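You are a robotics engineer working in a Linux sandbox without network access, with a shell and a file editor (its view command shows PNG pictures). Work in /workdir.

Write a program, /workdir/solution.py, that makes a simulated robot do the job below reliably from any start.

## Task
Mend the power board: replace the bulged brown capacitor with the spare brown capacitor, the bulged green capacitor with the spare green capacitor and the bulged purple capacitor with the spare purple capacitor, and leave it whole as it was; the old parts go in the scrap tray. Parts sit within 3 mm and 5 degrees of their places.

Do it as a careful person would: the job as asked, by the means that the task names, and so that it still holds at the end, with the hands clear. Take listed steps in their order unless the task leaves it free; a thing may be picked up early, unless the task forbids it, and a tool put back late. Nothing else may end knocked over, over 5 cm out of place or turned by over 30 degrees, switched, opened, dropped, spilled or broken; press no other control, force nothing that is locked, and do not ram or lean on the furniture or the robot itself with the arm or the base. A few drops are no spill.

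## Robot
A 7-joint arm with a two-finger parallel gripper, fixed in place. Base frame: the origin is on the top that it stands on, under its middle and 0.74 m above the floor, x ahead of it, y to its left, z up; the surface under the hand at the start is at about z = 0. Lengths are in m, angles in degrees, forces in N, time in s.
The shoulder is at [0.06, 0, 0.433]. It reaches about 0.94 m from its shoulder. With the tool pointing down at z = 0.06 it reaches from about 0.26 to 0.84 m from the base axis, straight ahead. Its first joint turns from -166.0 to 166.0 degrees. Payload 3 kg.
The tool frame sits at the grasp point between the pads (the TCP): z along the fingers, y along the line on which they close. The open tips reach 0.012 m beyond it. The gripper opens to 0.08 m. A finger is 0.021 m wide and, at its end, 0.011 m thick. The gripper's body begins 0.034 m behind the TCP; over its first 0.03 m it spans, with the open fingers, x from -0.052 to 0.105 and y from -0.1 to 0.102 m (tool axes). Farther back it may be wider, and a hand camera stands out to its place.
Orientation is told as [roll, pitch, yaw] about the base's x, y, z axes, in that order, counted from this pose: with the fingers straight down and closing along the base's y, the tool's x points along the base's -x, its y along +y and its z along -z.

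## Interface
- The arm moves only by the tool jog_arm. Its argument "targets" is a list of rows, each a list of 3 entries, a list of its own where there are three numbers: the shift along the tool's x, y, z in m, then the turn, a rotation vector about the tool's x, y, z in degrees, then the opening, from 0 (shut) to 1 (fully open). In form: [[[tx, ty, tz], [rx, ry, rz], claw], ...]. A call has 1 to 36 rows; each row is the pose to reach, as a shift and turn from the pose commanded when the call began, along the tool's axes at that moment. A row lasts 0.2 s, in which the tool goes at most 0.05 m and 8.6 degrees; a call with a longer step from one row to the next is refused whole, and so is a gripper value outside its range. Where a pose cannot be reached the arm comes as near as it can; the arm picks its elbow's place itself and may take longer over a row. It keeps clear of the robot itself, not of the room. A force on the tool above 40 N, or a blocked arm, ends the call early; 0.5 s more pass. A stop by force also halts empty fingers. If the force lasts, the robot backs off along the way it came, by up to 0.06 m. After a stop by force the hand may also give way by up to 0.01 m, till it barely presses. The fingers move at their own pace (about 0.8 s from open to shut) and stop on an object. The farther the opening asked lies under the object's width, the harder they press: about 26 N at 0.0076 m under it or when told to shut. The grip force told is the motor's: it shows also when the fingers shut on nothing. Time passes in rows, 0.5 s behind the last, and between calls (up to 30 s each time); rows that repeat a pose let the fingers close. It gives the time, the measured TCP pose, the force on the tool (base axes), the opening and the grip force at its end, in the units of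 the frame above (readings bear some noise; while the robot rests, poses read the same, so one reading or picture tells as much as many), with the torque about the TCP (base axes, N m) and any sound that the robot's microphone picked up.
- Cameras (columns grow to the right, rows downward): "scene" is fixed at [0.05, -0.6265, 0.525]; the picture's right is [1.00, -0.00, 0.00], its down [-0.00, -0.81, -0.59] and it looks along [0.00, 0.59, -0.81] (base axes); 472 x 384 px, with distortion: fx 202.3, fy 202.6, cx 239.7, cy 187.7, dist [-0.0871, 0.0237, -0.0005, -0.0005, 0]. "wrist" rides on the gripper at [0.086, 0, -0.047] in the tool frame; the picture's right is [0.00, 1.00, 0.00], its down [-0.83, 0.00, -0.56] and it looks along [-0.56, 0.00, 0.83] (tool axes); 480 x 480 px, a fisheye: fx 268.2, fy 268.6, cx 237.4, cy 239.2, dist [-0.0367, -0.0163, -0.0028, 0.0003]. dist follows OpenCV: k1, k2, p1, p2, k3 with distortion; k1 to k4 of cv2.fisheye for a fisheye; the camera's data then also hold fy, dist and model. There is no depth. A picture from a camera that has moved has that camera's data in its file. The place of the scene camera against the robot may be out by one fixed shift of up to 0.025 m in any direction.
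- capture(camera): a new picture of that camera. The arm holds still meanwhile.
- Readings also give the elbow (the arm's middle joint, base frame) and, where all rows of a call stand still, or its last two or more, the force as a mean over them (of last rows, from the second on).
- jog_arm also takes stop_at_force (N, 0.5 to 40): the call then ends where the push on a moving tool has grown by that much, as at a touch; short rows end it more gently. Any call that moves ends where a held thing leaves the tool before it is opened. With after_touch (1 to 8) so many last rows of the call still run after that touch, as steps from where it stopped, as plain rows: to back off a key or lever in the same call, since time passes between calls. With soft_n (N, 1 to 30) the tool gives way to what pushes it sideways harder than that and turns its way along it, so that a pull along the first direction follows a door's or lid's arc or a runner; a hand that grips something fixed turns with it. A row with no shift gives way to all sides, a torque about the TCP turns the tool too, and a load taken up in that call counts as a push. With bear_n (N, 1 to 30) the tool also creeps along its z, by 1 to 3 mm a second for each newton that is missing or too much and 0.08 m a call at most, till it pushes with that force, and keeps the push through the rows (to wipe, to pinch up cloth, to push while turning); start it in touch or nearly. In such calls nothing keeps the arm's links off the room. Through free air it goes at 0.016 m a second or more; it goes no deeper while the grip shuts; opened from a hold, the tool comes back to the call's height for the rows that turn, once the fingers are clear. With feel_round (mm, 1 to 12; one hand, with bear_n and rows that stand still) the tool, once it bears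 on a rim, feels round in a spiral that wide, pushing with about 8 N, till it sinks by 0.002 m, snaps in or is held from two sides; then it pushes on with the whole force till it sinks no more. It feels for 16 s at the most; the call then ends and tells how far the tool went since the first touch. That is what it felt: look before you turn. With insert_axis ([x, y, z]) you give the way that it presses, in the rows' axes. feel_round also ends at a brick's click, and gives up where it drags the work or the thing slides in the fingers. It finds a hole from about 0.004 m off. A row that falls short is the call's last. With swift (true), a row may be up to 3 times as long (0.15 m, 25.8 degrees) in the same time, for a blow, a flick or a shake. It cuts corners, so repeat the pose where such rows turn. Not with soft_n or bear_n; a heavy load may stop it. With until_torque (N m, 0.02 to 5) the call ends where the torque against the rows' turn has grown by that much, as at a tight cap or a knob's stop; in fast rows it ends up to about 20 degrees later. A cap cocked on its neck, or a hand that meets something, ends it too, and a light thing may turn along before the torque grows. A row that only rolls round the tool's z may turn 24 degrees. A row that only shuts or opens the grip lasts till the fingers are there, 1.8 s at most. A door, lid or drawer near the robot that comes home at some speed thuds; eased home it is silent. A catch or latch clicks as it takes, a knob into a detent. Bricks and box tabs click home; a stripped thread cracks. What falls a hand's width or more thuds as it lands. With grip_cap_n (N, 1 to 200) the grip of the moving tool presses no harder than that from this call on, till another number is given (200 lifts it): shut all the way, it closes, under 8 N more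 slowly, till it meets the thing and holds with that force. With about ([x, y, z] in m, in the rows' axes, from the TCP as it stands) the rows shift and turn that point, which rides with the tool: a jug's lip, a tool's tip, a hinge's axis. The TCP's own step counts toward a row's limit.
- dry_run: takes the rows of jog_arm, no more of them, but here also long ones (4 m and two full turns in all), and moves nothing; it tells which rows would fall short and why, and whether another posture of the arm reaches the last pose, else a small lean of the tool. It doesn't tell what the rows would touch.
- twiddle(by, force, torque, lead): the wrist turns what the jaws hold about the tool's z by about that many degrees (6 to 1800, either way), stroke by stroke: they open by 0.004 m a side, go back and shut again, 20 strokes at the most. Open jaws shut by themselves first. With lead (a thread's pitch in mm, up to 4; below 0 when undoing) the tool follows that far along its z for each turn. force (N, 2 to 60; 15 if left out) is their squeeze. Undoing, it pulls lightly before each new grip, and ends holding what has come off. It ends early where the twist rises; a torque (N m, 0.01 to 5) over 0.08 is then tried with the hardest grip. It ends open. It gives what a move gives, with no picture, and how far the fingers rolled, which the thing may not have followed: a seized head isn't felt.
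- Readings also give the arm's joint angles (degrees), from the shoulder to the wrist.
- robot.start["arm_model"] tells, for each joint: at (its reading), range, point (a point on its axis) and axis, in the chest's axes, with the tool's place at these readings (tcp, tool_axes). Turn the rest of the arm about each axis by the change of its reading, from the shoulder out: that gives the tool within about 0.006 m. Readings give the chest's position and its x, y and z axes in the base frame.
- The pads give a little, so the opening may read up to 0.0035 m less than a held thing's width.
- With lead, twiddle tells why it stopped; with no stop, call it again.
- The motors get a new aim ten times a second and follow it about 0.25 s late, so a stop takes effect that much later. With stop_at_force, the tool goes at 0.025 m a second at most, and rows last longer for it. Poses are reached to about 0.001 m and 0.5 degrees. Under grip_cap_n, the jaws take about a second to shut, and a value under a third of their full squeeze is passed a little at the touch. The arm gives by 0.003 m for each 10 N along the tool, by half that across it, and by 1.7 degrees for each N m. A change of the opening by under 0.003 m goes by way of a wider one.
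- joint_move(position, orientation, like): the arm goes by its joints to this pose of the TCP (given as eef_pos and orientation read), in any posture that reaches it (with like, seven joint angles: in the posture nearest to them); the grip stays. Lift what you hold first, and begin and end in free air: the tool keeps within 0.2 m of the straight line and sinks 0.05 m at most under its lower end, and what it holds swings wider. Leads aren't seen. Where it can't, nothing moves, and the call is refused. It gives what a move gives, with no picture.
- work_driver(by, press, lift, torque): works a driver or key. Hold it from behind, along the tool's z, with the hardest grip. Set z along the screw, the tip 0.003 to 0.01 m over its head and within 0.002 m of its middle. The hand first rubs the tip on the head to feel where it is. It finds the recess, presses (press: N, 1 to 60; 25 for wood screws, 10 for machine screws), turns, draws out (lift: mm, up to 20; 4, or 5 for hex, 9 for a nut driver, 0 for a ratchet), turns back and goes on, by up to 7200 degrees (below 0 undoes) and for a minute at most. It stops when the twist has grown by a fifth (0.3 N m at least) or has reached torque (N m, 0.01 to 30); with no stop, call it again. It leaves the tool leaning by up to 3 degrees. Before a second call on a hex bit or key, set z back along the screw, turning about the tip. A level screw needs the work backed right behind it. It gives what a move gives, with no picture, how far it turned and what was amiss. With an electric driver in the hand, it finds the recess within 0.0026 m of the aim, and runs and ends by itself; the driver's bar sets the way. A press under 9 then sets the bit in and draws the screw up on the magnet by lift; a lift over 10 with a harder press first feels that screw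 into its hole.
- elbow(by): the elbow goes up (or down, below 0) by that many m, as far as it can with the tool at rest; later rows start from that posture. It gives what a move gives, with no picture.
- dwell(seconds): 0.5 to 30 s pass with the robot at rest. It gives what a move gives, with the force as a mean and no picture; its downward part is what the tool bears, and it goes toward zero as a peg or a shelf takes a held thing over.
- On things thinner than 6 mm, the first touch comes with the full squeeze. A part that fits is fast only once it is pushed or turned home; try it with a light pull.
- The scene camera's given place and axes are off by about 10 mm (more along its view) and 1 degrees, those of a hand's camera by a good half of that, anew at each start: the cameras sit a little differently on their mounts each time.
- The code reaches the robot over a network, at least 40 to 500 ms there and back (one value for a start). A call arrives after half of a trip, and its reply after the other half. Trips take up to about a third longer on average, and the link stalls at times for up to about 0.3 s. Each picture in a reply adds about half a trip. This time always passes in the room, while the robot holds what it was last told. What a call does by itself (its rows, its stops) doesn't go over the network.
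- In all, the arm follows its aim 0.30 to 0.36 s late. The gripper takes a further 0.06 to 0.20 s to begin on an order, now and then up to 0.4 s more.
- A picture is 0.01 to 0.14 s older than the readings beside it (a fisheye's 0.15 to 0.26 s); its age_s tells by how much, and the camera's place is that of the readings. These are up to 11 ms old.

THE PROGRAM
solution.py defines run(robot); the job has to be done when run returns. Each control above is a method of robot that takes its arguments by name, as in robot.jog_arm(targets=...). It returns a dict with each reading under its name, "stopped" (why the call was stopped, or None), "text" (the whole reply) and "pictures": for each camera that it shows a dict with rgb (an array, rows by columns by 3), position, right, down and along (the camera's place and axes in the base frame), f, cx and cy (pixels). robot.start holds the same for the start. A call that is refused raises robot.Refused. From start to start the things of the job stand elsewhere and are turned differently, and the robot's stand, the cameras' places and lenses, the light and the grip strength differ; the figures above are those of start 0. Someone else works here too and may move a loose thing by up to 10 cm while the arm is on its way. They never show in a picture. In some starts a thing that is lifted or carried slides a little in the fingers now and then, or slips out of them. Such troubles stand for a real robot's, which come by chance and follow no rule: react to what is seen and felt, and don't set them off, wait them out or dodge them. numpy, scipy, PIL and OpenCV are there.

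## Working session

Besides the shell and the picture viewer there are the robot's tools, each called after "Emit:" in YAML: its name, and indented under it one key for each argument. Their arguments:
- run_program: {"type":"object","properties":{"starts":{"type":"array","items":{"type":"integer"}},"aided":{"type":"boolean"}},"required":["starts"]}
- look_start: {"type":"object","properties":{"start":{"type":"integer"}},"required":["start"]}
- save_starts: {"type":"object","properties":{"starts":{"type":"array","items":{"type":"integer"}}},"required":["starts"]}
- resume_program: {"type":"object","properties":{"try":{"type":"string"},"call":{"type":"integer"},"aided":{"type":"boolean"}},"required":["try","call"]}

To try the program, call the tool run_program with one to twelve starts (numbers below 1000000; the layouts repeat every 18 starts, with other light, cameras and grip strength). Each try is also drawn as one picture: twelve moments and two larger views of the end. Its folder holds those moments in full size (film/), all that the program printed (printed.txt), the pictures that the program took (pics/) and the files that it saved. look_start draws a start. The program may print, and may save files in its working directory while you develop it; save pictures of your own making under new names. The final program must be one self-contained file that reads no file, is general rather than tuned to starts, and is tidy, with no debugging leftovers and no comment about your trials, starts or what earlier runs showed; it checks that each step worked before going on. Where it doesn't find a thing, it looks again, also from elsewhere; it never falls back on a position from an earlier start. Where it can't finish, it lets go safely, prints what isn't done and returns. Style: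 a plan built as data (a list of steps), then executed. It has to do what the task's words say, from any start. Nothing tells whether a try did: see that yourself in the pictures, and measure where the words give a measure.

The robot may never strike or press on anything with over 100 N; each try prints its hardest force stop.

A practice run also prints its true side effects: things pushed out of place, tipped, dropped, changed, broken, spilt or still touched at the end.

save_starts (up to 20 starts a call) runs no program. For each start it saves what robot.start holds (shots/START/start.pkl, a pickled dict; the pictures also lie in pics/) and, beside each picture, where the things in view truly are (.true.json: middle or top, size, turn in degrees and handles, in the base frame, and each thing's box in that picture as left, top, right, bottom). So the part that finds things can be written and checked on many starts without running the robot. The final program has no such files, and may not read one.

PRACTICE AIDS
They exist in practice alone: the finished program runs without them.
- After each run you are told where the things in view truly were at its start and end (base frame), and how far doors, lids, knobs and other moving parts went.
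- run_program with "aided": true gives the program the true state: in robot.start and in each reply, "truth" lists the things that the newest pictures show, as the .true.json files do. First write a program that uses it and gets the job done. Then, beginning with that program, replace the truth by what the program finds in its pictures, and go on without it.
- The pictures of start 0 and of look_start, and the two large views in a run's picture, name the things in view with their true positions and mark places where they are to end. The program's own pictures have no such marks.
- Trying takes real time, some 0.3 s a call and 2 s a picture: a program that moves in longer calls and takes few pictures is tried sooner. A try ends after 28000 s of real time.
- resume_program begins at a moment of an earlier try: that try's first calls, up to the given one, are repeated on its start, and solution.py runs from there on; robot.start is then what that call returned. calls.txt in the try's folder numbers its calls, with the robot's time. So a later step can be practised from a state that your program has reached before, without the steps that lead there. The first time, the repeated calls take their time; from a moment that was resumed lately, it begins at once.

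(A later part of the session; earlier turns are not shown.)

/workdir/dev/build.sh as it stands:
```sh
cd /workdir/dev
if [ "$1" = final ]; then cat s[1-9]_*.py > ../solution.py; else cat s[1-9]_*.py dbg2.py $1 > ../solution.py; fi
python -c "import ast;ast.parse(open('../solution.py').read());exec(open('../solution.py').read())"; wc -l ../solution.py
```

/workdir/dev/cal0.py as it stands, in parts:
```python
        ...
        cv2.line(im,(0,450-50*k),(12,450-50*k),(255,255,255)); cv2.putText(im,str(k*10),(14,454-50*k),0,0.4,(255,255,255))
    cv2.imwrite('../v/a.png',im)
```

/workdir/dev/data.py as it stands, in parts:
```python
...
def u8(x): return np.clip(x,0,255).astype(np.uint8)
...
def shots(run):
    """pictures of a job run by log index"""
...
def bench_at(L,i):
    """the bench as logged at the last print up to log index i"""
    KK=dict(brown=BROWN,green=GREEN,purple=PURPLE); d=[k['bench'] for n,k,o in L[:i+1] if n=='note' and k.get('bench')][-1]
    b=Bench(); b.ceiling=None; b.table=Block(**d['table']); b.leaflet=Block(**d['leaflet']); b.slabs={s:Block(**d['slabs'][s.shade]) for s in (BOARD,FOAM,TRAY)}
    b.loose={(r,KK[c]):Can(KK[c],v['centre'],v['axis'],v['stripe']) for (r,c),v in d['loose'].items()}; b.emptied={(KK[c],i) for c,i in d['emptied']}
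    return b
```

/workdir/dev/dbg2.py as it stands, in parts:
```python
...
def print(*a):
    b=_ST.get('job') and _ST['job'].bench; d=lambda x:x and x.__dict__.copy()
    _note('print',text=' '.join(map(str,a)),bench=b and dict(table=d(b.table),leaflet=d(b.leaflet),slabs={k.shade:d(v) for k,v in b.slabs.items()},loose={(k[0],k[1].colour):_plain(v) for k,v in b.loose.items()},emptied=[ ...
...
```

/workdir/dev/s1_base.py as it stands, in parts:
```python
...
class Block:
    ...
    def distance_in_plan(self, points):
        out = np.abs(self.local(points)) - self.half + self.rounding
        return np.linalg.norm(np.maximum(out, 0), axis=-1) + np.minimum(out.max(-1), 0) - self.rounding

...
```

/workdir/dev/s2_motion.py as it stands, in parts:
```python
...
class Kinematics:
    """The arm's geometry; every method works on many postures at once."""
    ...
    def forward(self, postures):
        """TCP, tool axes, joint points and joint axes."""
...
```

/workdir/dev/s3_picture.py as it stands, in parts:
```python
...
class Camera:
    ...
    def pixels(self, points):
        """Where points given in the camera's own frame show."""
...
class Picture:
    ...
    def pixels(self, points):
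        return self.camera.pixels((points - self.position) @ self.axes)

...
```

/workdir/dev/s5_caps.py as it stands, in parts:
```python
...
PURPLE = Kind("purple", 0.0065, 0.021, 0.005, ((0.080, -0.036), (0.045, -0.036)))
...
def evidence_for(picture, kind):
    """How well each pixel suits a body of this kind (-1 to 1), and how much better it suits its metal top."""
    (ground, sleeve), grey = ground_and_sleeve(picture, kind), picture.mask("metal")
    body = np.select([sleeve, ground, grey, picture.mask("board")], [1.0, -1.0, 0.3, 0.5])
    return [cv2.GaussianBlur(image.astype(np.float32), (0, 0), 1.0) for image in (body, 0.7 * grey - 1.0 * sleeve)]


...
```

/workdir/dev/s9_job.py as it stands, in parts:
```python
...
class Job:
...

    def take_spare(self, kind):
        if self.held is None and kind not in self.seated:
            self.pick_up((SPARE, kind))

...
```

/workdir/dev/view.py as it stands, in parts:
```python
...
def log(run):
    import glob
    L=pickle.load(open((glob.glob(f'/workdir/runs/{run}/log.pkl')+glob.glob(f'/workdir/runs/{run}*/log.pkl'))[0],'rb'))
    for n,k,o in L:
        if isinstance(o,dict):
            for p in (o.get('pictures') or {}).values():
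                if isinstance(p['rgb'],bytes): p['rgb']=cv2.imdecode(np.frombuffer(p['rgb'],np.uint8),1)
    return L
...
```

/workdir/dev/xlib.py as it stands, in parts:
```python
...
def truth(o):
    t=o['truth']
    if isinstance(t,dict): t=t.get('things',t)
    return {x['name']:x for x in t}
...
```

Emit:
run_program:
  starts: [0,2,10,11,12,13,14,15,16,17]
  aided: true

```text
start 0: the program ran to its end; ended at 702 s after 546 calls; force stops 0; side effects: none; picture: runs/044_start0/film.png
truly, at the start (base frame, m): dead power board middle [0.132, -0.31, 0.031], turned -88.0 degrees; spare brown capacitor middle [-0.025, -0.457, 0.009], turned 95.0 degrees; spare green capacitor middle [0.081, -0.522, 0.008], turned -114.0 degrees; spare purple capacitor middle [0.057, -0.653, 0.006], turned 5.0 degrees; bulged brown capacitor middle [0.095, -0.282, 0.045], turned -88.0 degrees; bulged green capacitor middle [0.136, -0.356, 0.041], turned -88.0 degrees; bulged purple capacitor middle [0.099, -0.392, 0.039], turned -88.0 degrees; scrap top [0.168, -0.542, 0.004], turned -92.0 degrees; repair leaflet middle [0.417, -0.479, 0.133], turned -80.0 degrees; orange plug middle [0.328, -0.216, 0.009], turned -90.0 degrees; red plug middle [0.328, -0.181, 0.009], turned -90.0 degrees; orange lead middle [0.441, -0.216, 0.006]; red lead middle [0.441, -0.181, 0.006]; purple plug middle [0.328, -0.146, 0.009], turned -90.0 degrees; purple lead middle [0.441, -0.146, 0.006]; pink plug middle [0.328, -0.111, 0.009], turned -90.0 degrees
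truly, at the end (base frame, m): dead power board middle [0.132, -0.31, 0.031], turned -88.0 degrees; spare brown capacitor middle [0.095, -0.281, 0.043], turned -88.0 degrees; spare green capacitor middle [0.136, -0.357, 0.04], turned -88.0 degrees; spare purple capacitor middle [0.099, -0.391, 0.038], turned -87.0 degrees; bulged brown capacitor middle [0.189, -0.548, 0.013], turned -175.0 degrees; bulged green capacitor middle [0.145, -0.522, 0.012], turned -88.0 degrees; bulged purple capacitor middle [0.19, -0.503, 0.01], turned -70.0 degrees; scrap top [0.168, -0.542, 0.004], turned -92.0 degrees; scrap tray middle [0.168, -0.542, 0.014], turned -92.0 degrees; orange plug middle [0.328, -0.216, 0.009], turned -90.0 degrees; red plug middle [0.328, -0.181, 0.009], turned -90.0 degrees; repair leaflet middle [0.417, -0.479, 0.133], turned -80.0 degrees; spares tray middle [-0.028, -0.593, 0.007], turned -105.0 degrees; purple plug middle [0.328, -0.146, 0.009], turned -90.0 degrees; pink plug middle [0.328, -0.111, 0.009], turned -90.0 degrees; white plug middle [0.328, -0.076, 0.009], turned -90.0 degrees
12 of 12 cpu 49 MB 281 ['DROP bulged green [ 136. -356.  100.]', 'the fingers are empty', 'the bulged green capacitor has slipped out of the fingers', 'DROP spare green [ -39. -634.   80.]', 'the fingers are empty', 'the spare green capacitor has slipped out of the fingers']

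start 2: the program ran to its end; ended at 831 s after 711 calls; force stops 0; side effects: none; picture: runs/044_start2/film.png
truly, at the start (base frame, m): dead power board middle [0.304, -0.003, 0.031], turned -19.0 degrees; spare brown capacitor middle [0.698, -0.089, 0.009], turned 180.0 degrees; spare green capacitor middle [0.484, -0.149, 0.023], turned -55.0 degrees; spare purple capacitor middle [0.632, -0.053, 0.006], turned -173.0 degrees; bulged brown capacitor middle [0.264, -0.028, 0.045], turned -19.0 degrees; bulged green capacitor middle [0.349, -0.016, 0.041], turned -19.0 degrees; bulged purple capacitor middle [0.368, -0.063, 0.039], turned -19.0 degrees; scrap top [0.57, 0.069, 0.004], turned -24.0 degrees; repair leaflet middle [0.472, 0.301, 0.133], turned -5.0 degrees; scrap tray middle [0.57, 0.069, 0.014], turned -24.0 degrees; dust blower middle [0.735, 0.213, 0.059], turned 180.0 degrees; dusting brush middle [0.73, 0.283, 0.065], turned 180.0 degrees; spares tray middle [0.552, -0.136, 0.007], turned 6.0 degrees; swab tube middle [0.805, 0.213, 0.047], turned 0.0 degrees; orange plug middle [0.216, 0.228, 0.009], turned 0.0 degrees
truly, at the end (base frame, m): dead power board middle [0.304, -0.003, 0.031], turned -19.0 degrees; spare brown capacitor middle [0.264, -0.028, 0.043], turned -19.0 degrees; spare green capacitor middle [0.349, -0.017, 0.04], turned -19.0 degrees; spare purple capacitor middle [0.368, -0.063, 0.038], turned -19.0 degrees; bulged brown capacitor middle [0.585, 0.079, 0.013], turned -149.0 degrees; bulged green capacitor middle [0.516, 0.048, 0.012], turned -101.0 degrees; scrap top [0.57, 0.069, 0.004], turned -24.0 degrees; scrap tray middle [0.57, 0.069, 0.014], turned -24.0 degrees; spares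 tray middle [0.55, -0.136, 0.007], turned 6.0 degrees; orange plug middle [0.216, 0.228, 0.009], turned 0.0 degrees; repair leaflet middle [0.472, 0.301, 0.133], turned -5.0 degrees; red plug middle [0.181, 0.228, 0.009], turned 0.0 degrees; purple plug middle [0.146, 0.228, 0.009], turned 0.0 degrees; pink plug middle [0.111, 0.228, 0.009], turned 0.0 degrees; orange lead middle [0.216, 0.341, 0.006]; red lead middle [0.181, 0.341, 0.006]
12 of 12 cpu 72 MB 288 ['DROP spare brown [266. -36. 134.]', 'the fingers are empty', 'the spare brown capacitor has slipped out of the fingers', 'DROP spare green [ 484. -162.   58.]', 'the fingers are empty', 'the spare green capacitor has slipped out of the fingers']

start 10: the program ran to its end; ended at 580 s after 467 calls; force stops 0; side effects: none; picture: runs/044_start10/film.png
truly, at the start (base frame, m): dead power board middle [0.321, 0.029, 0.031], turned 22.0 degrees; spare brown capacitor middle [0.526, -0.162, 0.009], turned -85.0 degrees; spare green capacitor middle [0.69, -0.095, 0.008], turned -149.0 degrees; spare purple capacitor middle [0.771, -0.044, 0.007], turned -45.0 degrees; bulged brown capacitor middle [0.306, -0.015, 0.045], turned 22.0 degrees; bulged green capacitor middle [0.363, 0.048, 0.041], turned 22.0 degrees; bulged purple capacitor middle [0.409, 0.025, 0.039], turned 22.0 degrees; scrap top [0.598, 0.024, 0.004], turned 168.0 degrees; repair leaflet middle [0.482, 0.296, 0.133], turned -7.0 degrees; dusting brush middle [0.73, 0.283, 0.065], turned 180.0 degrees; orange lead middle [0.216, 0.341, 0.006]; dust blower middle [0.735, 0.213, 0.059], turned 180.0 degrees; orange plug middle [0.216, 0.228, 0.009], turned 0.0 degrees; red lead middle [0.181, 0.341, 0.006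]; red plug middle [0.181, 0.228, 0.009], turned 0.0 degrees; screen spray middle [0.8, 0.283, 0.062], turned 0.0 degrees
truly, at the end (base frame, m): dead power board middle [0.321, 0.029, 0.031], turned 22.0 degrees; spare brown capacitor middle [0.306, -0.015, 0.043], turned 22.0 degrees; spare green capacitor middle [0.363, 0.048, 0.04], turned 22.0 degrees; spare purple capacitor middle [0.408, 0.025, 0.038], turned 22.0 degrees; bulged brown capacitor middle [0.601, 0.012, 0.013], turned -67.0 degrees; bulged green capacitor middle [0.567, 0.057, 0.012], turned 0.0 degrees; bulged purple capacitor middle [0.627, 0.032, 0.01], turned 63.0 degrees; scrap top [0.598, 0.024, 0.004], turned 168.0 degrees; repair leaflet middle [0.482, 0.296, 0.133], turned -7.0 degrees; scrap tray middle [0.598, 0.024, 0.014], turned 168.0 degrees; spares tray middle [0.555, -0.097, 0.007], turned 0.0 degrees; orange plug middle [0.216, 0.228, 0.009], turned 0.0 degrees; red plug middle [0.181, 0.228, 0.009], turned 0.0 degrees; purple plug middle [0.146, 0.228, 0.009], turned 0.0 degrees; pink plug middle [0.111, 0.228, 0.009], turned 0.0 degrees; orange lead middle [0.216, 0.341, 0.006]
12 of 12 cpu 42 MB 278 ['DROP bulged brown [306. -14. 108.]', 'the fingers are empty', 'the bulged brown capacitor has slipped out of the fingers', 'DROP bulged green [362.  49.  65.]']

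start 11: the program ran to its end; ended at 840 s after 665 calls; force stops 0; side effects: none; picture: runs/044_start11/film.png
truly, at the start (base frame, m): dead power board middle [0.319, 0.103, 0.031], turned -24.0 degrees; spare brown capacitor middle [0.697, 0.046, 0.009], turned 122.0 degrees; spare green capacitor middle [0.669, -0.079, 0.008], turned 161.0 degrees; spare purple capacitor middle [0.348, -0.067, 0.006], turned 156.0 degrees; bulged brown capacitor middle [0.277, 0.082, 0.045], turned -24.0 degrees; bulged green capacitor middle [0.362, 0.087, 0.041], turned -24.0 degrees; bulged purple capacitor middle [0.378, 0.038, 0.039], turned -24.0 degrees; scrap top [0.591, 0.143, 0.004], turned -19.0 degrees; scrap tray middle [0.591, 0.143, 0.014], turned -19.0 degrees; spares tray middle [0.552, -0.025, 0.007], turned -2.0 degrees; repair leaflet middle [0.471, 0.385, 0.133], turned 1.0 degrees; dust blower middle [0.735, 0.313, 0.059], turned 180.0 degrees; dusting brush middle [0.73, 0.383, 0.065], turned 180.0 degrees; swab tube middle [0.805, 0.313, 0.047], turned 0.0 degrees; screen spray middle [0.8, 0.383, 0.062], turned 0.0 degrees
truly, at the end (base frame, m): dead power board middle [0.319, 0.103, 0.031], turned -24.0 degrees; spare brown capacitor middle [0.277, 0.082, 0.043], turned -24.0 degrees; spare green capacitor middle [0.361, 0.087, 0.04], turned -24.0 degrees; spare purple capacitor middle [0.377, 0.038, 0.038], turned -24.0 degrees; bulged brown capacitor middle [0.587, 0.123, 0.013], turned 165.0 degrees; bulged green capacitor middle [0.576, 0.167, 0.012], turned 97.0 degrees; bulged purple capacitor middle [0.634, 0.143, 0.01], turned -112.0 degrees; scrap top [0.591, 0.143, 0.004], turned -19.0 degrees; spares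 tray middle [0.552, -0.025, 0.007], turned -2.0 degrees; scrap tray middle [0.591, 0.143, 0.014], turned -19.0 degrees; repair leaflet middle [0.471, 0.385, 0.133], turned 1.0 degrees; orange plug middle [0.216, 0.328, 0.009], turned 0.0 degrees; red plug middle [0.181, 0.328, 0.009], turned 0.0 degrees; purple plug middle [0.146, 0.328, 0.009], turned 0.0 degrees; pink plug middle [0.111, 0.328, 0.009], turned 0.0 degrees; white plug middle [0.076, 0.328, 0.009], turned 0.0 degrees
12 of 12 cpu 68 MB 286 ['DROP spare brown [512.  18. 113.]', 'the fingers are empty', 'the spare brown capacitor has slipped out of the fingers', 'DROP bulged green [360.  86.  99.]', 'the fingers are empty', 'the bulged green capacitor has slipped out of the fingers']

start 12: the program ran to its end; ended at 585 s after 387 calls; force stops 0; side effects: none; picture: runs/044_start12/film.png
truly, at the start (base frame, m): dead power board middle [0.276, -0.156, 0.031], turned -77.0 degrees; spare brown capacitor middle [0.419, -0.527, 0.009], turned 133.0 degrees; spare green capacitor middle [0.382, -0.328, 0.023], turned -107.0 degrees; spare purple capacitor middle [0.43, -0.353, 0.006], turned -4.0 degrees; bulged brown capacitor middle [0.234, -0.135, 0.045], turned -77.0 degrees; bulged green capacitor middle [0.289, -0.2, 0.041], turned -77.0 degrees; bulged purple capacitor middle [0.259, -0.242, 0.039], turned -77.0 degrees; scrap top [0.517, -0.274, 0.004], turned -32.0 degrees; spares tray middle [0.395, -0.39, 0.007], turned -45.0 degrees; scrap tray middle [0.517, -0.274, 0.014], turned -32.0 degrees
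truly, at the end (base frame, m): dead power board middle [0.276, -0.156, 0.031], turned -77.0 degrees; spare brown capacitor middle [0.147, -0.157, 0.009], turned -169.0 degrees; spare green capacitor middle [0.382, -0.328, 0.023], turned -107.0 degrees; spare purple capacitor middle [0.43, -0.353, 0.006], turned -4.0 degrees; bulged brown capacitor middle [0.525, -0.299, 0.013], turned 152.0 degrees; bulged green capacitor middle [0.289, -0.2, 0.041], turned -77.0 degrees; bulged purple capacitor middle [0.259, -0.242, 0.039], turned -77.0 degrees; scrap top [0.517, -0.274, 0.004], turned -32.0 degrees; spares tray middle [0.395, -0.39, 0.007], turned -45.0 degrees; scrap tray middle [0.517, -0.274, 0.014], turned -32.0 degrees
6 of 12 cpu 87 MB 262 ['DROP spare brown [ 333. -158.  356.]', 'the fingers are empty', 'the spare brown capacitor has slipped out of the fingers', 'the spare brown capacitor is no longer where it was', 'the spare brown capacitor is no longer where it was', 'the spare brown capacitor is no longer where it was', 'the spare brown capacitor does not show from its sides', 'the spare brown capacitor cannot be got at', 'the spare brown capacitor cannot be got at', 'the spare brown capacitor cannot be got at', 'Not done: seat the spare brown capacitor; put the bulged green capacitor in the scrap tray; seat the spare green capacitor; put the bulged purple capacitor in the scrap tray; seat the spare purple capacitor; check the mended board']

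start 13: the program ran to its end; ended at 837 s after 589 calls; force stops 0; side effects: none; picture: runs/044_start13/film.png
truly, at the start (base frame, m): dead power board middle [0.279, 0.171, 0.031], turned 20.0 degrees; spare brown capacitor middle [0.568, 0.404, 0.009], turned -145.0 degrees; spare green capacitor middle [0.568, 0.312, 0.008], turned -129.0 degrees; spare purple capacitor middle [0.618, 0.353, 0.007], turned -176.0 degrees; bulged brown capacitor middle [0.263, 0.127, 0.045], turned 20.0 degrees; bulged green capacitor middle [0.321, 0.189, 0.041], turned 20.0 degrees; bulged purple capacitor middle [0.366, 0.165, 0.039], turned 20.0 degrees; scrap top [0.42, 0.42, 0.004], turned 46.0 degrees; spares tray middle [0.484, 0.293, 0.007], turned 55.0 degrees
truly, at the end (base frame, m): dead power board middle [0.279, 0.171, 0.031], turned 20.0 degrees; spare brown capacitor middle [0.263, 0.127, 0.043], turned 20.0 degrees; spare green capacitor middle [0.321, 0.189, 0.04], turned 20.0 degrees; spare purple capacitor middle [0.366, 0.165, 0.038], turned 20.0 degrees; bulged brown capacitor middle [0.417, 0.424, 0.013], turned 45.0 degrees; bulged green capacitor middle [0.45, 0.423, 0.012], turned 166.0 degrees; bulged purple capacitor middle [0.391, 0.396, 0.01], turned -160.0 degrees; scrap top [0.42, 0.421, 0.004], turned 46.0 degrees; spares tray middle [0.484, 0.293, 0.007], turned 55.0 degrees; scrap tray middle [0.42, 0.421, 0.014], turned 46.0 degrees; repair leaflet middle [0.172, 0.492, 0.133], turned 44.0 degrees; orange plug middle [0.027, 0.279, 0.009], turned 45.0 degrees; red plug middle [0.002, 0.254, 0.009], turned 45.0 degrees; orange lead middle [-0.053, 0.358, 0.006]; red lead middle [-0.078, 0.334, 0.006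]
12 of 12 cpu 53 MB 280 ['DROP bulged brown [256. 120. 116.]', 'the fingers are empty', 'the bulged brown capacitor has slipped out of the fingers', 'DROP bulged brown [421. 420.  79.]', 'the fingers are empty', 'the bulged brown capacitor has slipped out of the fingers', 'the spare green capacitor does not show from its sides']

start 14: the program ran to its end; ended at 724 s after 554 calls; force stops 0; side effects: rc new purple on the floor; picture: runs/044_start14/film.png
truly, at the start (base frame, m): dead power board middle [0.3, -0.01, 0.031], turned -3.0 degrees; spare brown capacitor middle [0.462, -0.148, 0.009], turned -51.0 degrees; spare green capacitor middle [0.474, -0.013, 0.008], turned 94.0 degrees; spare purple capacitor middle [0.538, -0.186, 0.006], turned 48.0 degrees; bulged brown capacitor middle [0.268, -0.044, 0.045], turned -3.0 degrees; bulged green capacitor middle [0.346, -0.011, 0.041], turned -3.0 degrees; bulged purple capacitor middle [0.378, -0.05, 0.039], turned -3.0 degrees; scrap top [0.598, 0.04, 0.004], turned -4.0 degrees; spares tray middle [0.555, -0.097, 0.007], turned 0.0 degrees; scrap tray middle [0.598, 0.04, 0.014], turned -4.0 degrees
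truly, at the end (base frame, m): dead power board middle [0.3, -0.01, 0.031], turned -3.0 degrees; spare brown capacitor middle [0.268, -0.044, 0.043], turned -3.0 degrees; spare green capacitor middle [0.346, -0.011, 0.04], turned -3.0 degrees; bulged brown capacitor middle [0.608, 0.057, 0.013], turned -153.0 degrees; bulged green capacitor middle [0.57, 0.052, 0.012], turned -15.0 degrees; bulged purple capacitor middle [0.625, 0.01, 0.01], turned 150.0 degrees; scrap top [0.598, 0.04, 0.004], turned -4.0 degrees; scrap tray middle [0.598, 0.04, 0.014], turned -4.0 degrees; spares tray middle [0.555, -0.097, 0.007], turned 0.0 degrees; dust blower middle [0.735, 0.213, 0.059], turned 180.0 degrees; swab tube middle [0.805, 0.213, 0.047], turned 0.0 degrees; dusting brush middle [0.73, 0.283, 0.065], turned 180.0 degrees; repair leaflet middle [0.483, 0.317, 0.133], turned 0.0 degrees; screen spray middle [0.8, 0.283, 0.062], turned 0.0 degrees; yellow screen cloth middle [0.949, -0.049, 0.019]; screen caddy middle [0.992, 0.218, 0.02], turned 0.0 degrees
10 of 12 cpu 65 MB 278 ['DROP spare green [346. -10.  96.]', 'the fingers are empty', 'the spare green capacitor has slipped out of the fingers', 'the spare purple capacitor is no longer where it was', 'DROP spare purple [ 477. -208.  108.]', 'the fingers are empty', 'the spare purple capacitor has slipped out of the fingers', 'the spare purple capacitor is not to be seen', 'Not done: seat the spare purple capacitor; check the mended board']

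start 15: the program ran to its end; ended at 348 s after 274 calls; force stops 0; side effects: rc new brown on the floor; picture: runs/044_start15/film.png
truly, at the start (base frame, m): dead power board middle [0.314, -0.056, 0.031], turned -25.0 degrees; spare brown capacitor middle [0.734, -0.166, 0.009], turned -108.0 degrees; spare green capacitor middle [0.709, -0.091, 0.008], turned 107.0 degrees; spare purple capacitor middle [0.691, -0.048, 0.006], turned 95.0 degrees; bulged brown capacitor middle [0.271, -0.076, 0.045], turned -25.0 degrees; bulged green capacitor middle [0.356, -0.074, 0.041], turned -25.0 degrees; bulged purple capacitor middle [0.371, -0.123, 0.039], turned -25.0 degrees; scrap top [0.604, 0.064, 0.004], turned 21.0 degrees; scrap tray middle [0.604, 0.064, 0.014], turned 21.0 degrees; repair leaflet middle [0.483, 0.292, 0.133], turned -5.0 degrees; spares tray middle [0.611, -0.095, 0.007], turned 14.0 degrees; dust blower middle [0.735, 0.213, 0.059], turned 180.0 degrees; dusting brush middle [0.73, 0.283, 0.065], turned 180.0 degrees; orange plug middle [0.216, 0.228, 0.009], turned 0.0 degrees
truly, at the end (base frame, m): dead power board middle [0.314, -0.056, 0.031], turned -25.0 degrees; spare green capacitor middle [0.709, -0.091, 0.008], turned 107.0 degrees; spare purple capacitor middle [0.691, -0.048, 0.006], turned 95.0 degrees; bulged brown capacitor middle [0.597, 0.039, 0.013], turned -150.0 degrees; bulged green capacitor middle [0.356, -0.074, 0.041], turned -25.0 degrees; bulged purple capacitor middle [0.371, -0.123, 0.039], turned -25.0 degrees; scrap top [0.604, 0.064, 0.004], turned 21.0 degrees; scrap tray middle [0.604, 0.064, 0.014], turned 21.0 degrees; dust blower middle [0.735, 0.213, 0.059],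 turned 180.0 degrees; spares tray middle [0.611, -0.095, 0.007], turned 14.0 degrees; swab tube middle [0.805, 0.213, 0.047], turned 0.0 degrees; dusting brush middle [0.73, 0.283, 0.065], turned 180.0 degrees; screen spray middle [0.8, 0.283, 0.062], turned 0.0 degrees; repair leaflet middle [0.483, 0.292, 0.133], turned -5.0 degrees; yellow screen cloth middle [0.949, -0.049, 0.019]; screen caddy middle [0.992, 0.218, 0.02], turned 0.0 degrees
6 of 12 cpu 36 MB 261 ['DROP spare brown [ 516. -205.  235.]', 'the fingers are empty', 'the spare brown capacitor has slipped out of the fingers', 'the spare brown capacitor is not to be seen', 'Not done: seat the spare brown capacitor; put the bulged green capacitor in the scrap tray; seat the spare green capacitor; put the bulged purple capacitor in the scrap tray; seat the spare purple capacitor; check the mended board']

start 16: the program ran to its end; ended at 694 s after 452 calls; force stops 0; side effects: none; picture: runs/044_start16/film.png
truly, at the start (base frame, m): dead power board middle [0.32, 0.073, 0.031], turned 26.0 degrees; spare brown capacitor middle [0.586, -0.065, 0.009], turned 69.0 degrees; spare green capacitor middle [0.644, -0.08, 0.008], turned 179.0 degrees; spare purple capacitor middle [0.665, 0.044, 0.006], turned 85.0 degrees; bulged brown capacitor middle [0.309, 0.027, 0.045], turned 26.0 degrees; bulged green capacitor middle [0.36, 0.095, 0.041], turned 26.0 degrees; bulged purple capacitor middle [0.407, 0.076, 0.039], turned 26.0 degrees; scrap top [0.583, 0.174, 0.004], turned 13.0 degrees; repair leaflet middle [0.475, 0.384, 0.133], turned 6.0 degrees; scrap tray middle [0.583, 0.174, 0.014], turned 13.0 degrees; spares tray middle [0.558, 0.023, 0.007], turned -1.0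 degrees; dust blower middle [0.735, 0.313, 0.059], turned 180.0 degrees; dusting brush middle [0.73, 0.383, 0.065], turned 180.0 degrees; swab tube middle [0.805, 0.313, 0.047], turned 0.0 degrees; screen spray middle [0.8, 0.383, 0.062], turned 0.0 degrees
truly, at the end (base frame, m): dead power board middle [0.32, 0.073, 0.031], turned 26.0 degrees; spare brown capacitor middle [0.309, 0.027, 0.043], turned 26.0 degrees; spare green capacitor middle [0.36, 0.095, 0.04], turned 26.0 degrees; spare purple capacitor middle [0.407, 0.076, 0.038], turned 26.0 degrees; bulged brown capacitor middle [0.578, 0.157, 0.013], turned 165.0 degrees; bulged green capacitor middle [0.551, 0.189, 0.012], turned -17.0 degrees; bulged purple capacitor middle [0.61, 0.177, 0.01], turned 42.0 degrees; scrap top [0.583, 0.174, 0.004], turned 13.0 degrees; spares tray middle [0.558, 0.023, 0.007], turned -1.0 degrees; scrap tray middle [0.583, 0.174, 0.014], turned 13.0 degrees; repair leaflet middle [0.475, 0.384, 0.133], turned 6.0 degrees; orange plug middle [0.216, 0.328, 0.009], turned 0.0 degrees; red plug middle [0.181, 0.328, 0.009], turned 0.0 degrees; purple plug middle [0.146, 0.328, 0.009], turned 0.0 degrees; pink plug middle [0.111, 0.328, 0.009], turned 0.0 degrees; white plug middle [0.076, 0.328, 0.009], turned 0.0 degrees
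12 of 12 cpu 41 MB 277 ['DROP bulged green [360.  95. 100.]', 'the fingers are empty', 'the bulged green capacitor has slipped out of the fingers', 'DROP bulged purple [620. 169.  87.]', 'the fingers are empty', 'the bulged purple capacitor has slipped out of the fingers']

start 17: the program ran to its end; ended at 350 s after 221 calls; force stops 0; side effects: rc old brown was dropped, not set down; picture: runs/044_start17/film.png
truly, at the start (base frame, m): dead power board middle [0.212, -0.204, 0.031], turned -79.0 degrees; spare brown capacitor middle [0.391, -0.57, 0.009], turned -104.0 degrees; spare green capacitor middle [0.253, -0.388, 0.008], turned 74.0 degrees; spare purple capacitor middle [0.284, -0.499, 0.006], turned 77.0 degrees; bulged brown capacitor middle [0.171, -0.181, 0.045], turned -79.0 degrees; bulged green capacitor middle [0.223, -0.248, 0.041], turned -79.0 degrees; bulged purple capacitor middle [0.192, -0.289, 0.039], turned -79.0 degrees; scrap top [0.464, -0.371, 0.004], turned -41.0 degrees; repair leaflet middle [0.557, -0.123, 0.133], turned -40.0 degrees; orange plug middle [0.314, 0.008, 0.009], turned -45.0 degrees; orange lead middle [0.394, 0.088, 0.006]; red plug middle [0.289, 0.033, 0.009], turned -45.0 degrees; red lead middle [0.369, 0.113, 0.006]; purple plug middle [0.264, 0.058, 0.009], turned -45.0 degrees; purple lead middle [0.344, 0.138, 0.006]; orange plug middle [0.474, 0.168, 0.009], turned -45.0 degrees
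truly, at the end (base frame, m): dead power board middle [0.212, -0.204, 0.031], turned -79.0 degrees; spare brown capacitor middle [0.391, -0.57, 0.009], turned -104.0 degrees; spare green capacitor middle [0.253, -0.388, 0.008], turned 74.0 degrees; spare purple capacitor middle [0.284, -0.499, 0.006], turned 77.0 degrees; bulged brown capacitor middle [0.498, -0.21, 0.009], turned -130.0 degrees; bulged green capacitor middle [0.223, -0.248, 0.041], turned -79.0 degrees; bulged purple capacitor middle [0.192, -0.289, 0.039], turned -79.0 degrees; scrap top [0.464, -0.371, 0.004], turned -41.0 degrees; repair leaflet middle [0.557, -0.123, 0.133], turned -40.0 degrees; scrap tray middle [0.464, -0.371, 0.014], turned -41.0 degrees; dust blower middle [0.67, -0.369, 0.059], turned 135.0 degrees; dusting brush middle [0.716, -0.316, 0.065], turned 135.0 degrees; spares tray middle [0.35, -0.45, 0.007], turned -46.0 degrees; swab tube middle [0.72, -0.419, 0.047], turned -45.0 degrees; orange plug middle [0.314, 0.008, 0.009], turned -45.0 degrees; screen spray middle [0.766, -0.366, 0.062], turned -45.0 degrees
5 of 12 cpu 111 MB 253 ['DROP bulged brown [ 328. -368.  128.]', 'the fingers are empty', 'the bulged brown capacitor has slipped out of the fingers', 'the bulged brown capacitor cannot be got at', 'the bulged brown capacitor cannot be got at', 'the bulged brown capacitor cannot be got at', 'the bulged brown capacitor cannot be got at', 'the bulged brown capacitor cannot be got at', 'the bulged brown capacitor cannot be got at', 'the bulged brown capacitor cannot be got at', 'Not done: put the bulged brown capacitor in the scrap tray; seat the spare brown capacitor; put the bulged green capacitor in the scrap tray; seat the spare green capacitor; put the bulged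 purple capacitor in the scrap tray; seat the spare purple capacitor; check the mended board']
```

```bash
cd /workdir/dev; cat > carry.py <<'E'
from data import *
import sys
S={}
for f in sorted(f for a in sys.argv[1:] for f in glob.glob(f'../runs/{a}*/log.pkl')):
    L=log(f.split('/')[2]+'/'); kin=Kinematics(L[0][2]); table=bench_at(L,len(L)).table; phase=None; last=L[0][2]; cur=None
    for n,k,o in L:
        if n=='note' and k['tag']=='enter' and k['name'] in('scrap_old','lay_at_edge','plug','stand_in_foam'): phase=k['name']; cur=[0,0,-1,0]; S.setdefault(phase,[]).append(cur)
        if isinstance(o,dict) and 'joint angles' in o:
            if n=='joint_move' and last['grip_force']>10 and last['opening']>0.008 and cur:
                p=kin.forward(np.linspace(last['joint angles'],o['joint angles'],12))[0]; d=table.distance_in_plan(p); dt=o['t']-last['t']
                cur[0]+=dt; cur[1]=max(cur[1],p[:,2].max()); cur[2]=max(cur[2],d.max()); cur[3]+=dt*(d>-0.01-0.15*p[:,2]).mean()
            last=o
for k,v in S.items():
    v=np.array(v); print(k,len(v))
    for j,n in enumerate(('time','height','overhang','risky time')): print('  ',n,np.percentile(v[:,j],[10,25,50,75,90,100]),v[:,j].mean().round(3))
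E
python carry.py 042
```

```text
scrap_old 36
   time [ 5.65  6.3   9.15 10.45 12.2  13.2 ] 8.708
   height [0.096 0.126 0.129 0.132 0.137 0.137] 0.124
   overhang [-0.197 -0.188 -0.162 -0.132 -0.108 -0.081] -0.158
   risky time [0. 0. 0. 0. 0. 0.] 0.0
lay_at_edge 36
   time [ 3.05   3.3    4.4    6.925  9.3   15.9  ] 5.558
   height [0.059 0.06  0.06  0.065 0.111 0.307] 0.079
   overhang [-0.027 -0.025 -0.021 -0.007  0.021  0.041] -0.012
   risky time [ 0.     0.     0.     2.41   6.683 12.25 ] 1.821
plug 57
   time [ 2.96  4.4   6.4   9.6  14.7  16.4 ] 7.635
   height [0.093 0.126 0.134 0.144 0.154 0.675] 0.144
   overhang [-0.125 -0.112 -0.099 -0.02  -0.005  0.076] -0.076
   risky time [ 0.     0.     0.     1.275  5.74  11.   ] 1.386
stand_in_foam 21
   time [3.5 3.8 4.1 4.7 5.1 5.5] 4.252
   height [0.128 0.137 0.138 0.144 0.149 0.15 ] 0.139
   overhang [-0.017 -0.016 -0.016 -0.014 -0.014 -0.006] -0.015
   risky time [0.283 0.317 0.683 1.375 2.6   2.742] 1.031
```

```bash
cd /workdir/dev; sh build.sh x4.py
```

```text
2030 ../solution.py
```

Emit:
run_program:
  starts: [10,13,16]
  aided: true

```text
start 10: the program ran to its end; ended at 278 s after 222 calls; force stops 0; side effects: none; picture: runs/045_start10/film.png
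truly, at the start (base frame, m): dead power board middle [0.321, 0.029, 0.031], turned 22.0 degrees; spare brown capacitor middle [0.526, -0.162, 0.009], turned -85.0 degrees; spare green capacitor middle [0.69, -0.095, 0.008], turned -149.0 degrees; spare purple capacitor middle [0.771, -0.044, 0.007], turned -45.0 degrees; bulged brown capacitor middle [0.306, -0.015, 0.045], turned 22.0 degrees; bulged green capacitor middle [0.363, 0.048, 0.041], turned 22.0 degrees; bulged purple capacitor middle [0.409, 0.025, 0.039], turned 22.0 degrees; scrap top [0.598, 0.024, 0.004], turned 168.0 degrees; repair leaflet middle [0.482, 0.296, 0.133], turned -7.0 degrees; dusting brush middle [0.73, 0.283, 0.065], turned 180.0 degrees; orange lead middle [0.216, 0.341, 0.006]; dust blower middle [0.735, 0.213, 0.059], turned 180.0 degrees; orange plug middle [0.216, 0.228, 0.009], turned 0.0 degrees; red lead middle [0.181, 0.341, 0.006]; red plug middle [0.181, 0.228, 0.009], turned 0.0 degrees; screen spray middle [0.8, 0.283, 0.062], turned 0.0 degrees
truly, at the end (base frame, m): dead power board middle [0.321, 0.029, 0.031], turned 22.0 degrees; spare brown capacitor middle [0.526, -0.162, 0.009], turned -85.0 degrees; spare green capacitor middle [0.69, -0.095, 0.008], turned -149.0 degrees; spare purple capacitor middle [0.582, -0.036, 0.006], turned 80.0 degrees; bulged brown capacitor middle [0.306, -0.015, 0.045], turned 22.0 degrees; bulged green capacitor middle [0.363, 0.048, 0.041], turned 22.0 degrees; bulged purple capacitor middle [0.626, 0.036, 0.01], turned -30.0 degrees; scrap top [0.598, 0.024, 0.004], turned 168.0 degrees; spares tray middle [0.555, -0.101, 0.007], turned -1.0 degrees; scrap tray middle [0.598, 0.024, 0.014], turned 168.0 degrees;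 repair leaflet middle [0.482, 0.296, 0.133], turned -7.0 degrees; yellow screen cloth middle [0.949, -0.049, 0.019]
7 of 8 cpu 58 MB 257 ['the spare purple capacitor is not to be seen', 'Not done: seat the spare purple capacitor']

start 13: the program ran to its end; ended at 461 s after 321 calls; force stops 0; side effects: none; picture: runs/045_start13/film.png
truly, at the start (base frame, m): dead power board middle [0.279, 0.171, 0.031], turned 20.0 degrees; spare brown capacitor middle [0.568, 0.404, 0.009], turned -145.0 degrees; spare green capacitor middle [0.568, 0.312, 0.008], turned -129.0 degrees; spare purple capacitor middle [0.618, 0.353, 0.007], turned -176.0 degrees; bulged brown capacitor middle [0.263, 0.127, 0.045], turned 20.0 degrees; bulged green capacitor middle [0.321, 0.189, 0.041], turned 20.0 degrees; bulged purple capacitor middle [0.366, 0.165, 0.039], turned 20.0 degrees; scrap top [0.42, 0.42, 0.004], turned 46.0 degrees; spares tray middle [0.484, 0.293, 0.007], turned 55.0 degrees
truly, at the end (base frame, m): dead power board middle [0.279, 0.171, 0.031], turned 20.0 degrees; spare green capacitor middle [0.568, 0.312, 0.008], turned -129.0 degrees; spare purple capacitor middle [0.366, 0.165, 0.038], turned 20.0 degrees; bulged brown capacitor middle [0.263, 0.127, 0.045], turned 20.0 degrees; bulged green capacitor middle [0.321, 0.189, 0.041], turned 20.0 degrees; bulged purple capacitor middle [0.405, 0.416, 0.01], turned 20.0 degrees; scrap top [0.42, 0.42, 0.004], turned 46.0 degrees; spares tray middle [0.485, 0.291, 0.007], turned 55.0 degrees; scrap tray middle [0.42, 0.42, 0.014], turned 46.0 degrees; repair leaflet middle [0.172, 0.492, 0.133], turned 44.0 degrees
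8 of 8 cpu 33 MB 259 ['the spare purple capacitor is no longer where it was', 'the spare purple capacitor could not be grasped']

start 16: the program ran to its end; ended at 342 s after 233 calls; force stops 0; side effects: none; picture: runs/045_start16/film.png
truly, at the start (base frame, m): dead power board middle [0.32, 0.073, 0.031], turned 26.0 degrees; spare brown capacitor middle [0.586, -0.065, 0.009], turned 69.0 degrees; spare green capacitor middle [0.644, -0.08, 0.008], turned 179.0 degrees; spare purple capacitor middle [0.665, 0.044, 0.006], turned 85.0 degrees; bulged brown capacitor middle [0.309, 0.027, 0.045], turned 26.0 degrees; bulged green capacitor middle [0.36, 0.095, 0.041], turned 26.0 degrees; bulged purple capacitor middle [0.407, 0.076, 0.039], turned 26.0 degrees; scrap top [0.583, 0.174, 0.004], turned 13.0 degrees; repair leaflet middle [0.475, 0.384, 0.133], turned 6.0 degrees; scrap tray middle [0.583, 0.174, 0.014], turned 13.0 degrees; spares tray middle [0.558, 0.023, 0.007], turned -1.0 degrees; dust blower middle [0.735, 0.313, 0.059], turned 180.0 degrees; dusting brush middle [0.73, 0.383, 0.065], turned 180.0 degrees; swab tube middle [0.805, 0.313, 0.047], turned 0.0 degrees; screen spray middle [0.8, 0.383, 0.062], turned 0.0 degrees
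truly, at the end (base frame, m): dead power board middle [0.32, 0.073, 0.031], turned 26.0 degrees; spare brown capacitor middle [0.586, -0.065, 0.009], turned 69.0 degrees; spare green capacitor middle [0.644, -0.08, 0.008], turned 179.0 degrees; spare purple capacitor middle [0.408, 0.076, 0.038], turned 26.0 degrees; bulged brown capacitor middle [0.309, 0.027, 0.045], turned 26.0 degrees; bulged green capacitor middle [0.36, 0.095, 0.041], turned 26.0 degrees; bulged purple capacitor middle [0.562, 0.174, 0.01], turned 21.0 degrees; scrap top [0.583, 0.176, 0.004], turned 13.0 degrees; spares tray middle [0.559, 0.023, 0.007], turned -1.0 degrees; scrap tray middle [0.583, 0.176, 0.014], turned 13.0 degrees; repair leaflet middle [0.475, 0.384, 0.133], turned 6.0 degrees; orange plug middle [0.216, 0.328, 0.009], turned 0.0 degrees; red plug middle [0.181, 0.328, 0.009], turned 0.0 degrees; purple plug middle [0.146, 0.328, 0.009], turned 0.0 degrees; pink plug middle [0.111, 0.328, 0.009], turned 0.0 degrees; orange lead middle [0.216, 0.441, 0.006]
8 of 8 cpu 22 MB 259 []
```

```bash
cd /workdir/dev; python tr.py 045_start10 -q | sed -n '/take_spare/,$p' | cut -c1-120 | head -32; python - <<'E'
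from data import *
G=shots('045_start10'); L=G.log; a=[i for i,(n,k,o) in enumerate(L) if n=='note' and k.get('name')=='take_spare'][0]
ims=[]
for i in [i for i in G.ids if i>a][:4]:
    p=G[i]; t=p.truth.get('spare purple capacitor'); 
    if not t: continue
    c=np.clip(p.pixels(np.array(t['centre'])).astype(int),50,430); s=np.s_[c[1]-50:c[1]+50,c[0]-50:c[0]+50]; print(i,t['centre'])
    g=lambda x:np.repeat(u8(x[s]*127+127)[...,None],3,2)
    ims.append(cv2.resize(np.vstack([u8(p.rgb[s]*1.5),g(evidence_for(p,PURPLE)[0])]),None,fx=3,fy=3))
cv2.imwrite('../v/a.png',np.hstack(ims)[...,::-1])
E
```

```text
Traceback (most recent call last):
  File "<stdin>", line 2, in <module>
IndexError: list index out of range
```

View /workdir/v/a.png

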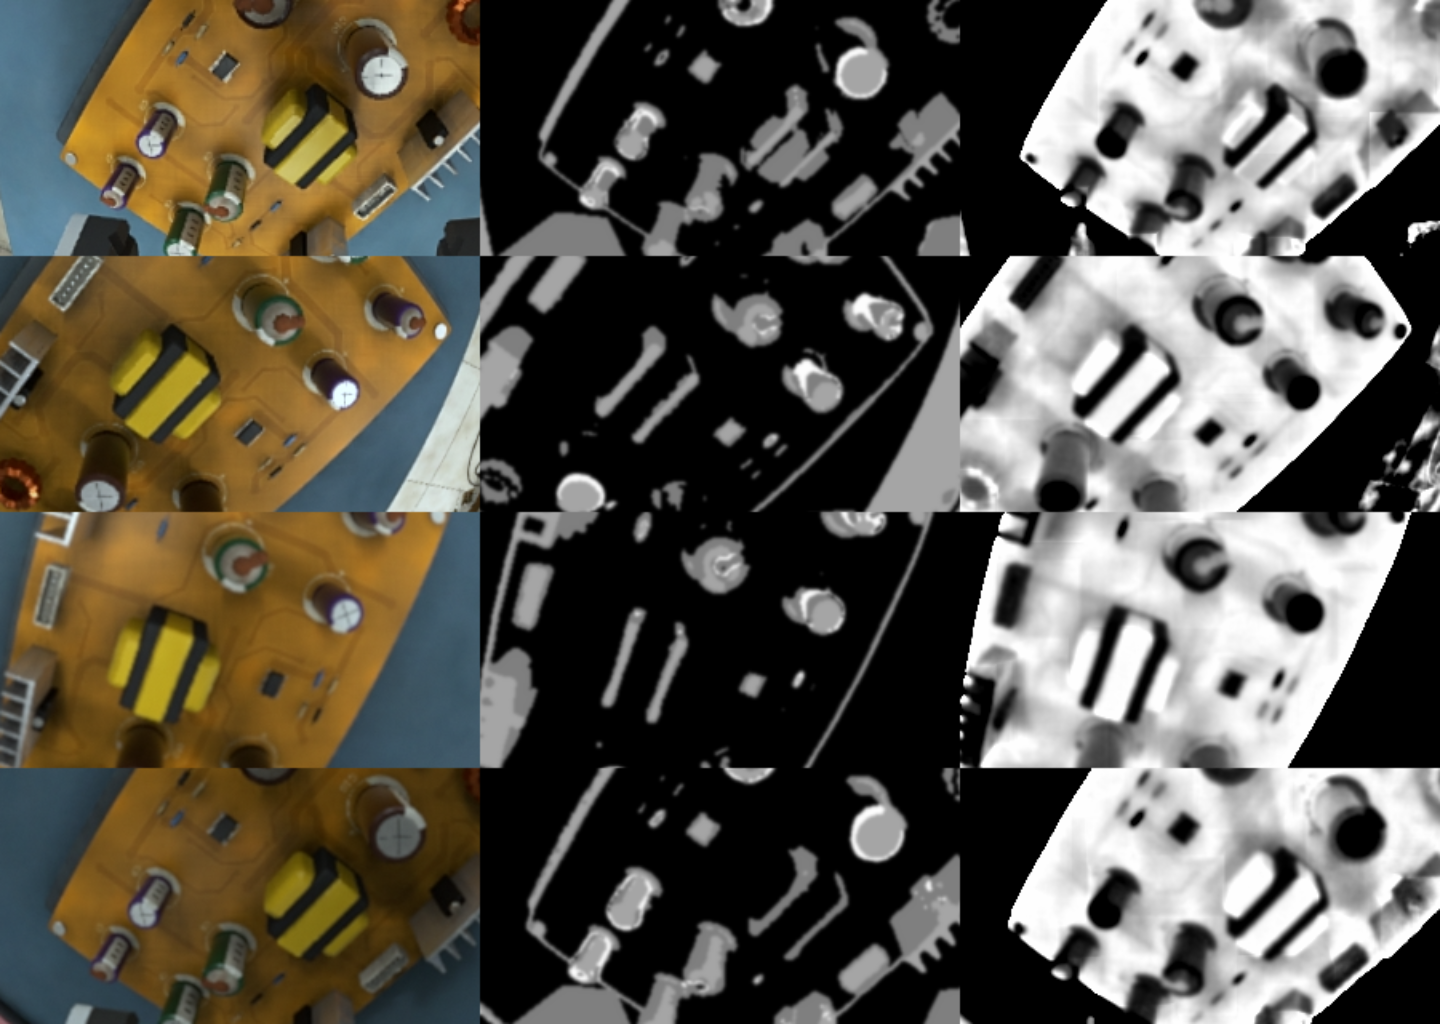

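```bash
cd /workdir/dev; python tr.py 045_start10 -q | sed -n '/pick_up/,$p' | grep -v dry | cut -c1-110 | sed -n '8,42p'; cat > t.py <<'E'
from data import *
G=shots('045_start10'); L=G.log; a=[i for i,(n,k,o) in enumerate(L) if n=='note' and k.get('name')=='pick_up'][1]
ims=[]
for i in [i for i in G.ids if i>a][:4]:
    p=G[i]; t=np.array([.582,-.036,.006])
    c=np.clip(p.pixels(t).astype(int),50,430); s=np.s_[c[1]-50:c[1]+50,c[0]-50:c[0]+50]; print(i)
    g=lambda x:np.repeat(u8(x[s]*127+127)[...,None],3,2)
    ims.append(cv2.resize(np.vstack([u8(p.rgb[s]*1.5),g(evidence_for(p,PURPLE)[0])]),None,fx=3,fy=3))
cv2.imwrite('../v/b.png',np.hstack(ims)[...,::-1])
E
python t.py
```

```text
155 >>> Done: put the bulged purple capacitor in the scrap tray
156 == pick_up ((spare purple))
157 == inspect ((spare purple) [581.  -63.6   6.5])
166     fit_can (can(purple [584.8 -36.5   8.9] 168) 0.278)
167     fit_can (can(purple [693.5 -99.6   6.7] 119) 6.99e-06)
168     fit_can (can(purple [ 525.4 -162.     7.8] 171) 6.03e-06)
169 == survey (0)
182 == inspect ((spare purple) [585.4 -40.4   6.5])
191     fit_can (can(purple [585.1 -37.3   6.8] 168) 0.256)
192     fit_can (can(purple [692.9 -99.    6.9] 117) 6.88e-06)
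193 == inspect ((spare purple) [206.7 208.7   6.5])
203     fit_can (can(purple [170.  206.   10.5] U) 8.94e-06)
204 == inspect ((spare purple) [859.8 126.4   6.5])
209 == inspect ((spare purple) [321.2  30.2  29.8])
215     fit_can (can(purple [192.7  61.4   6.5] 77) -0.384)
216     fit_can (can(purple [273.8  68.8  40.3] U) 8.3e-06)
217     fit_can (can(purple [244.   31.5  36.3] 24) -0.00171)
218     fit_can (can(purple [244.   31.5  36.3] 23) -0.00177)
219 == inspect ((spare purple) [599.5  24.   28. ])
228     fit_can (can(purple [581.  -64.    7.2] U) -0.211)
229     fit_can (can(purple [609.4 -66.5   5.9] -1) -0.0205)
230     fit_can (can(purple [579.4 -67.4   4.8] -1) -0.0311)
231 == survey (0.08)
244 == inspect ((spare purple) [588.5 -39.2   6.5])
253     fit_can (can(purple [584.9 -37.1   7.1] 167) 0.259)
254     fit_can (can(purple [692.5 -98.6   7.1] 119) 6.88e-06)
255 == inspect ((spare purple) [207.4 208.3   6.5])
263     fit_can (can(purple [198.6 244.5  10.5] U) 8.9e-06)
264 == inspect ((spare purple) [860.1 126.6   6.5])
269 == inspect ((spare purple) [321.2  30.2  29.8])
275     fit_can (can(purple [192.3  60.9   6.5] 77) -0.402)
276     fit_can (can(purple [273.9  68.5  40.3] U) 8.3e-06)
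277     fit_can (can(purple [245.1  29.1  40.3] U) -0.0416)
278     fit_can (can(purple [309.2  97.    6.5] 21) 5.68e-06)
279 == inspect ((spare purple) [599.5  24.   28. ])
161
165
173
177
```

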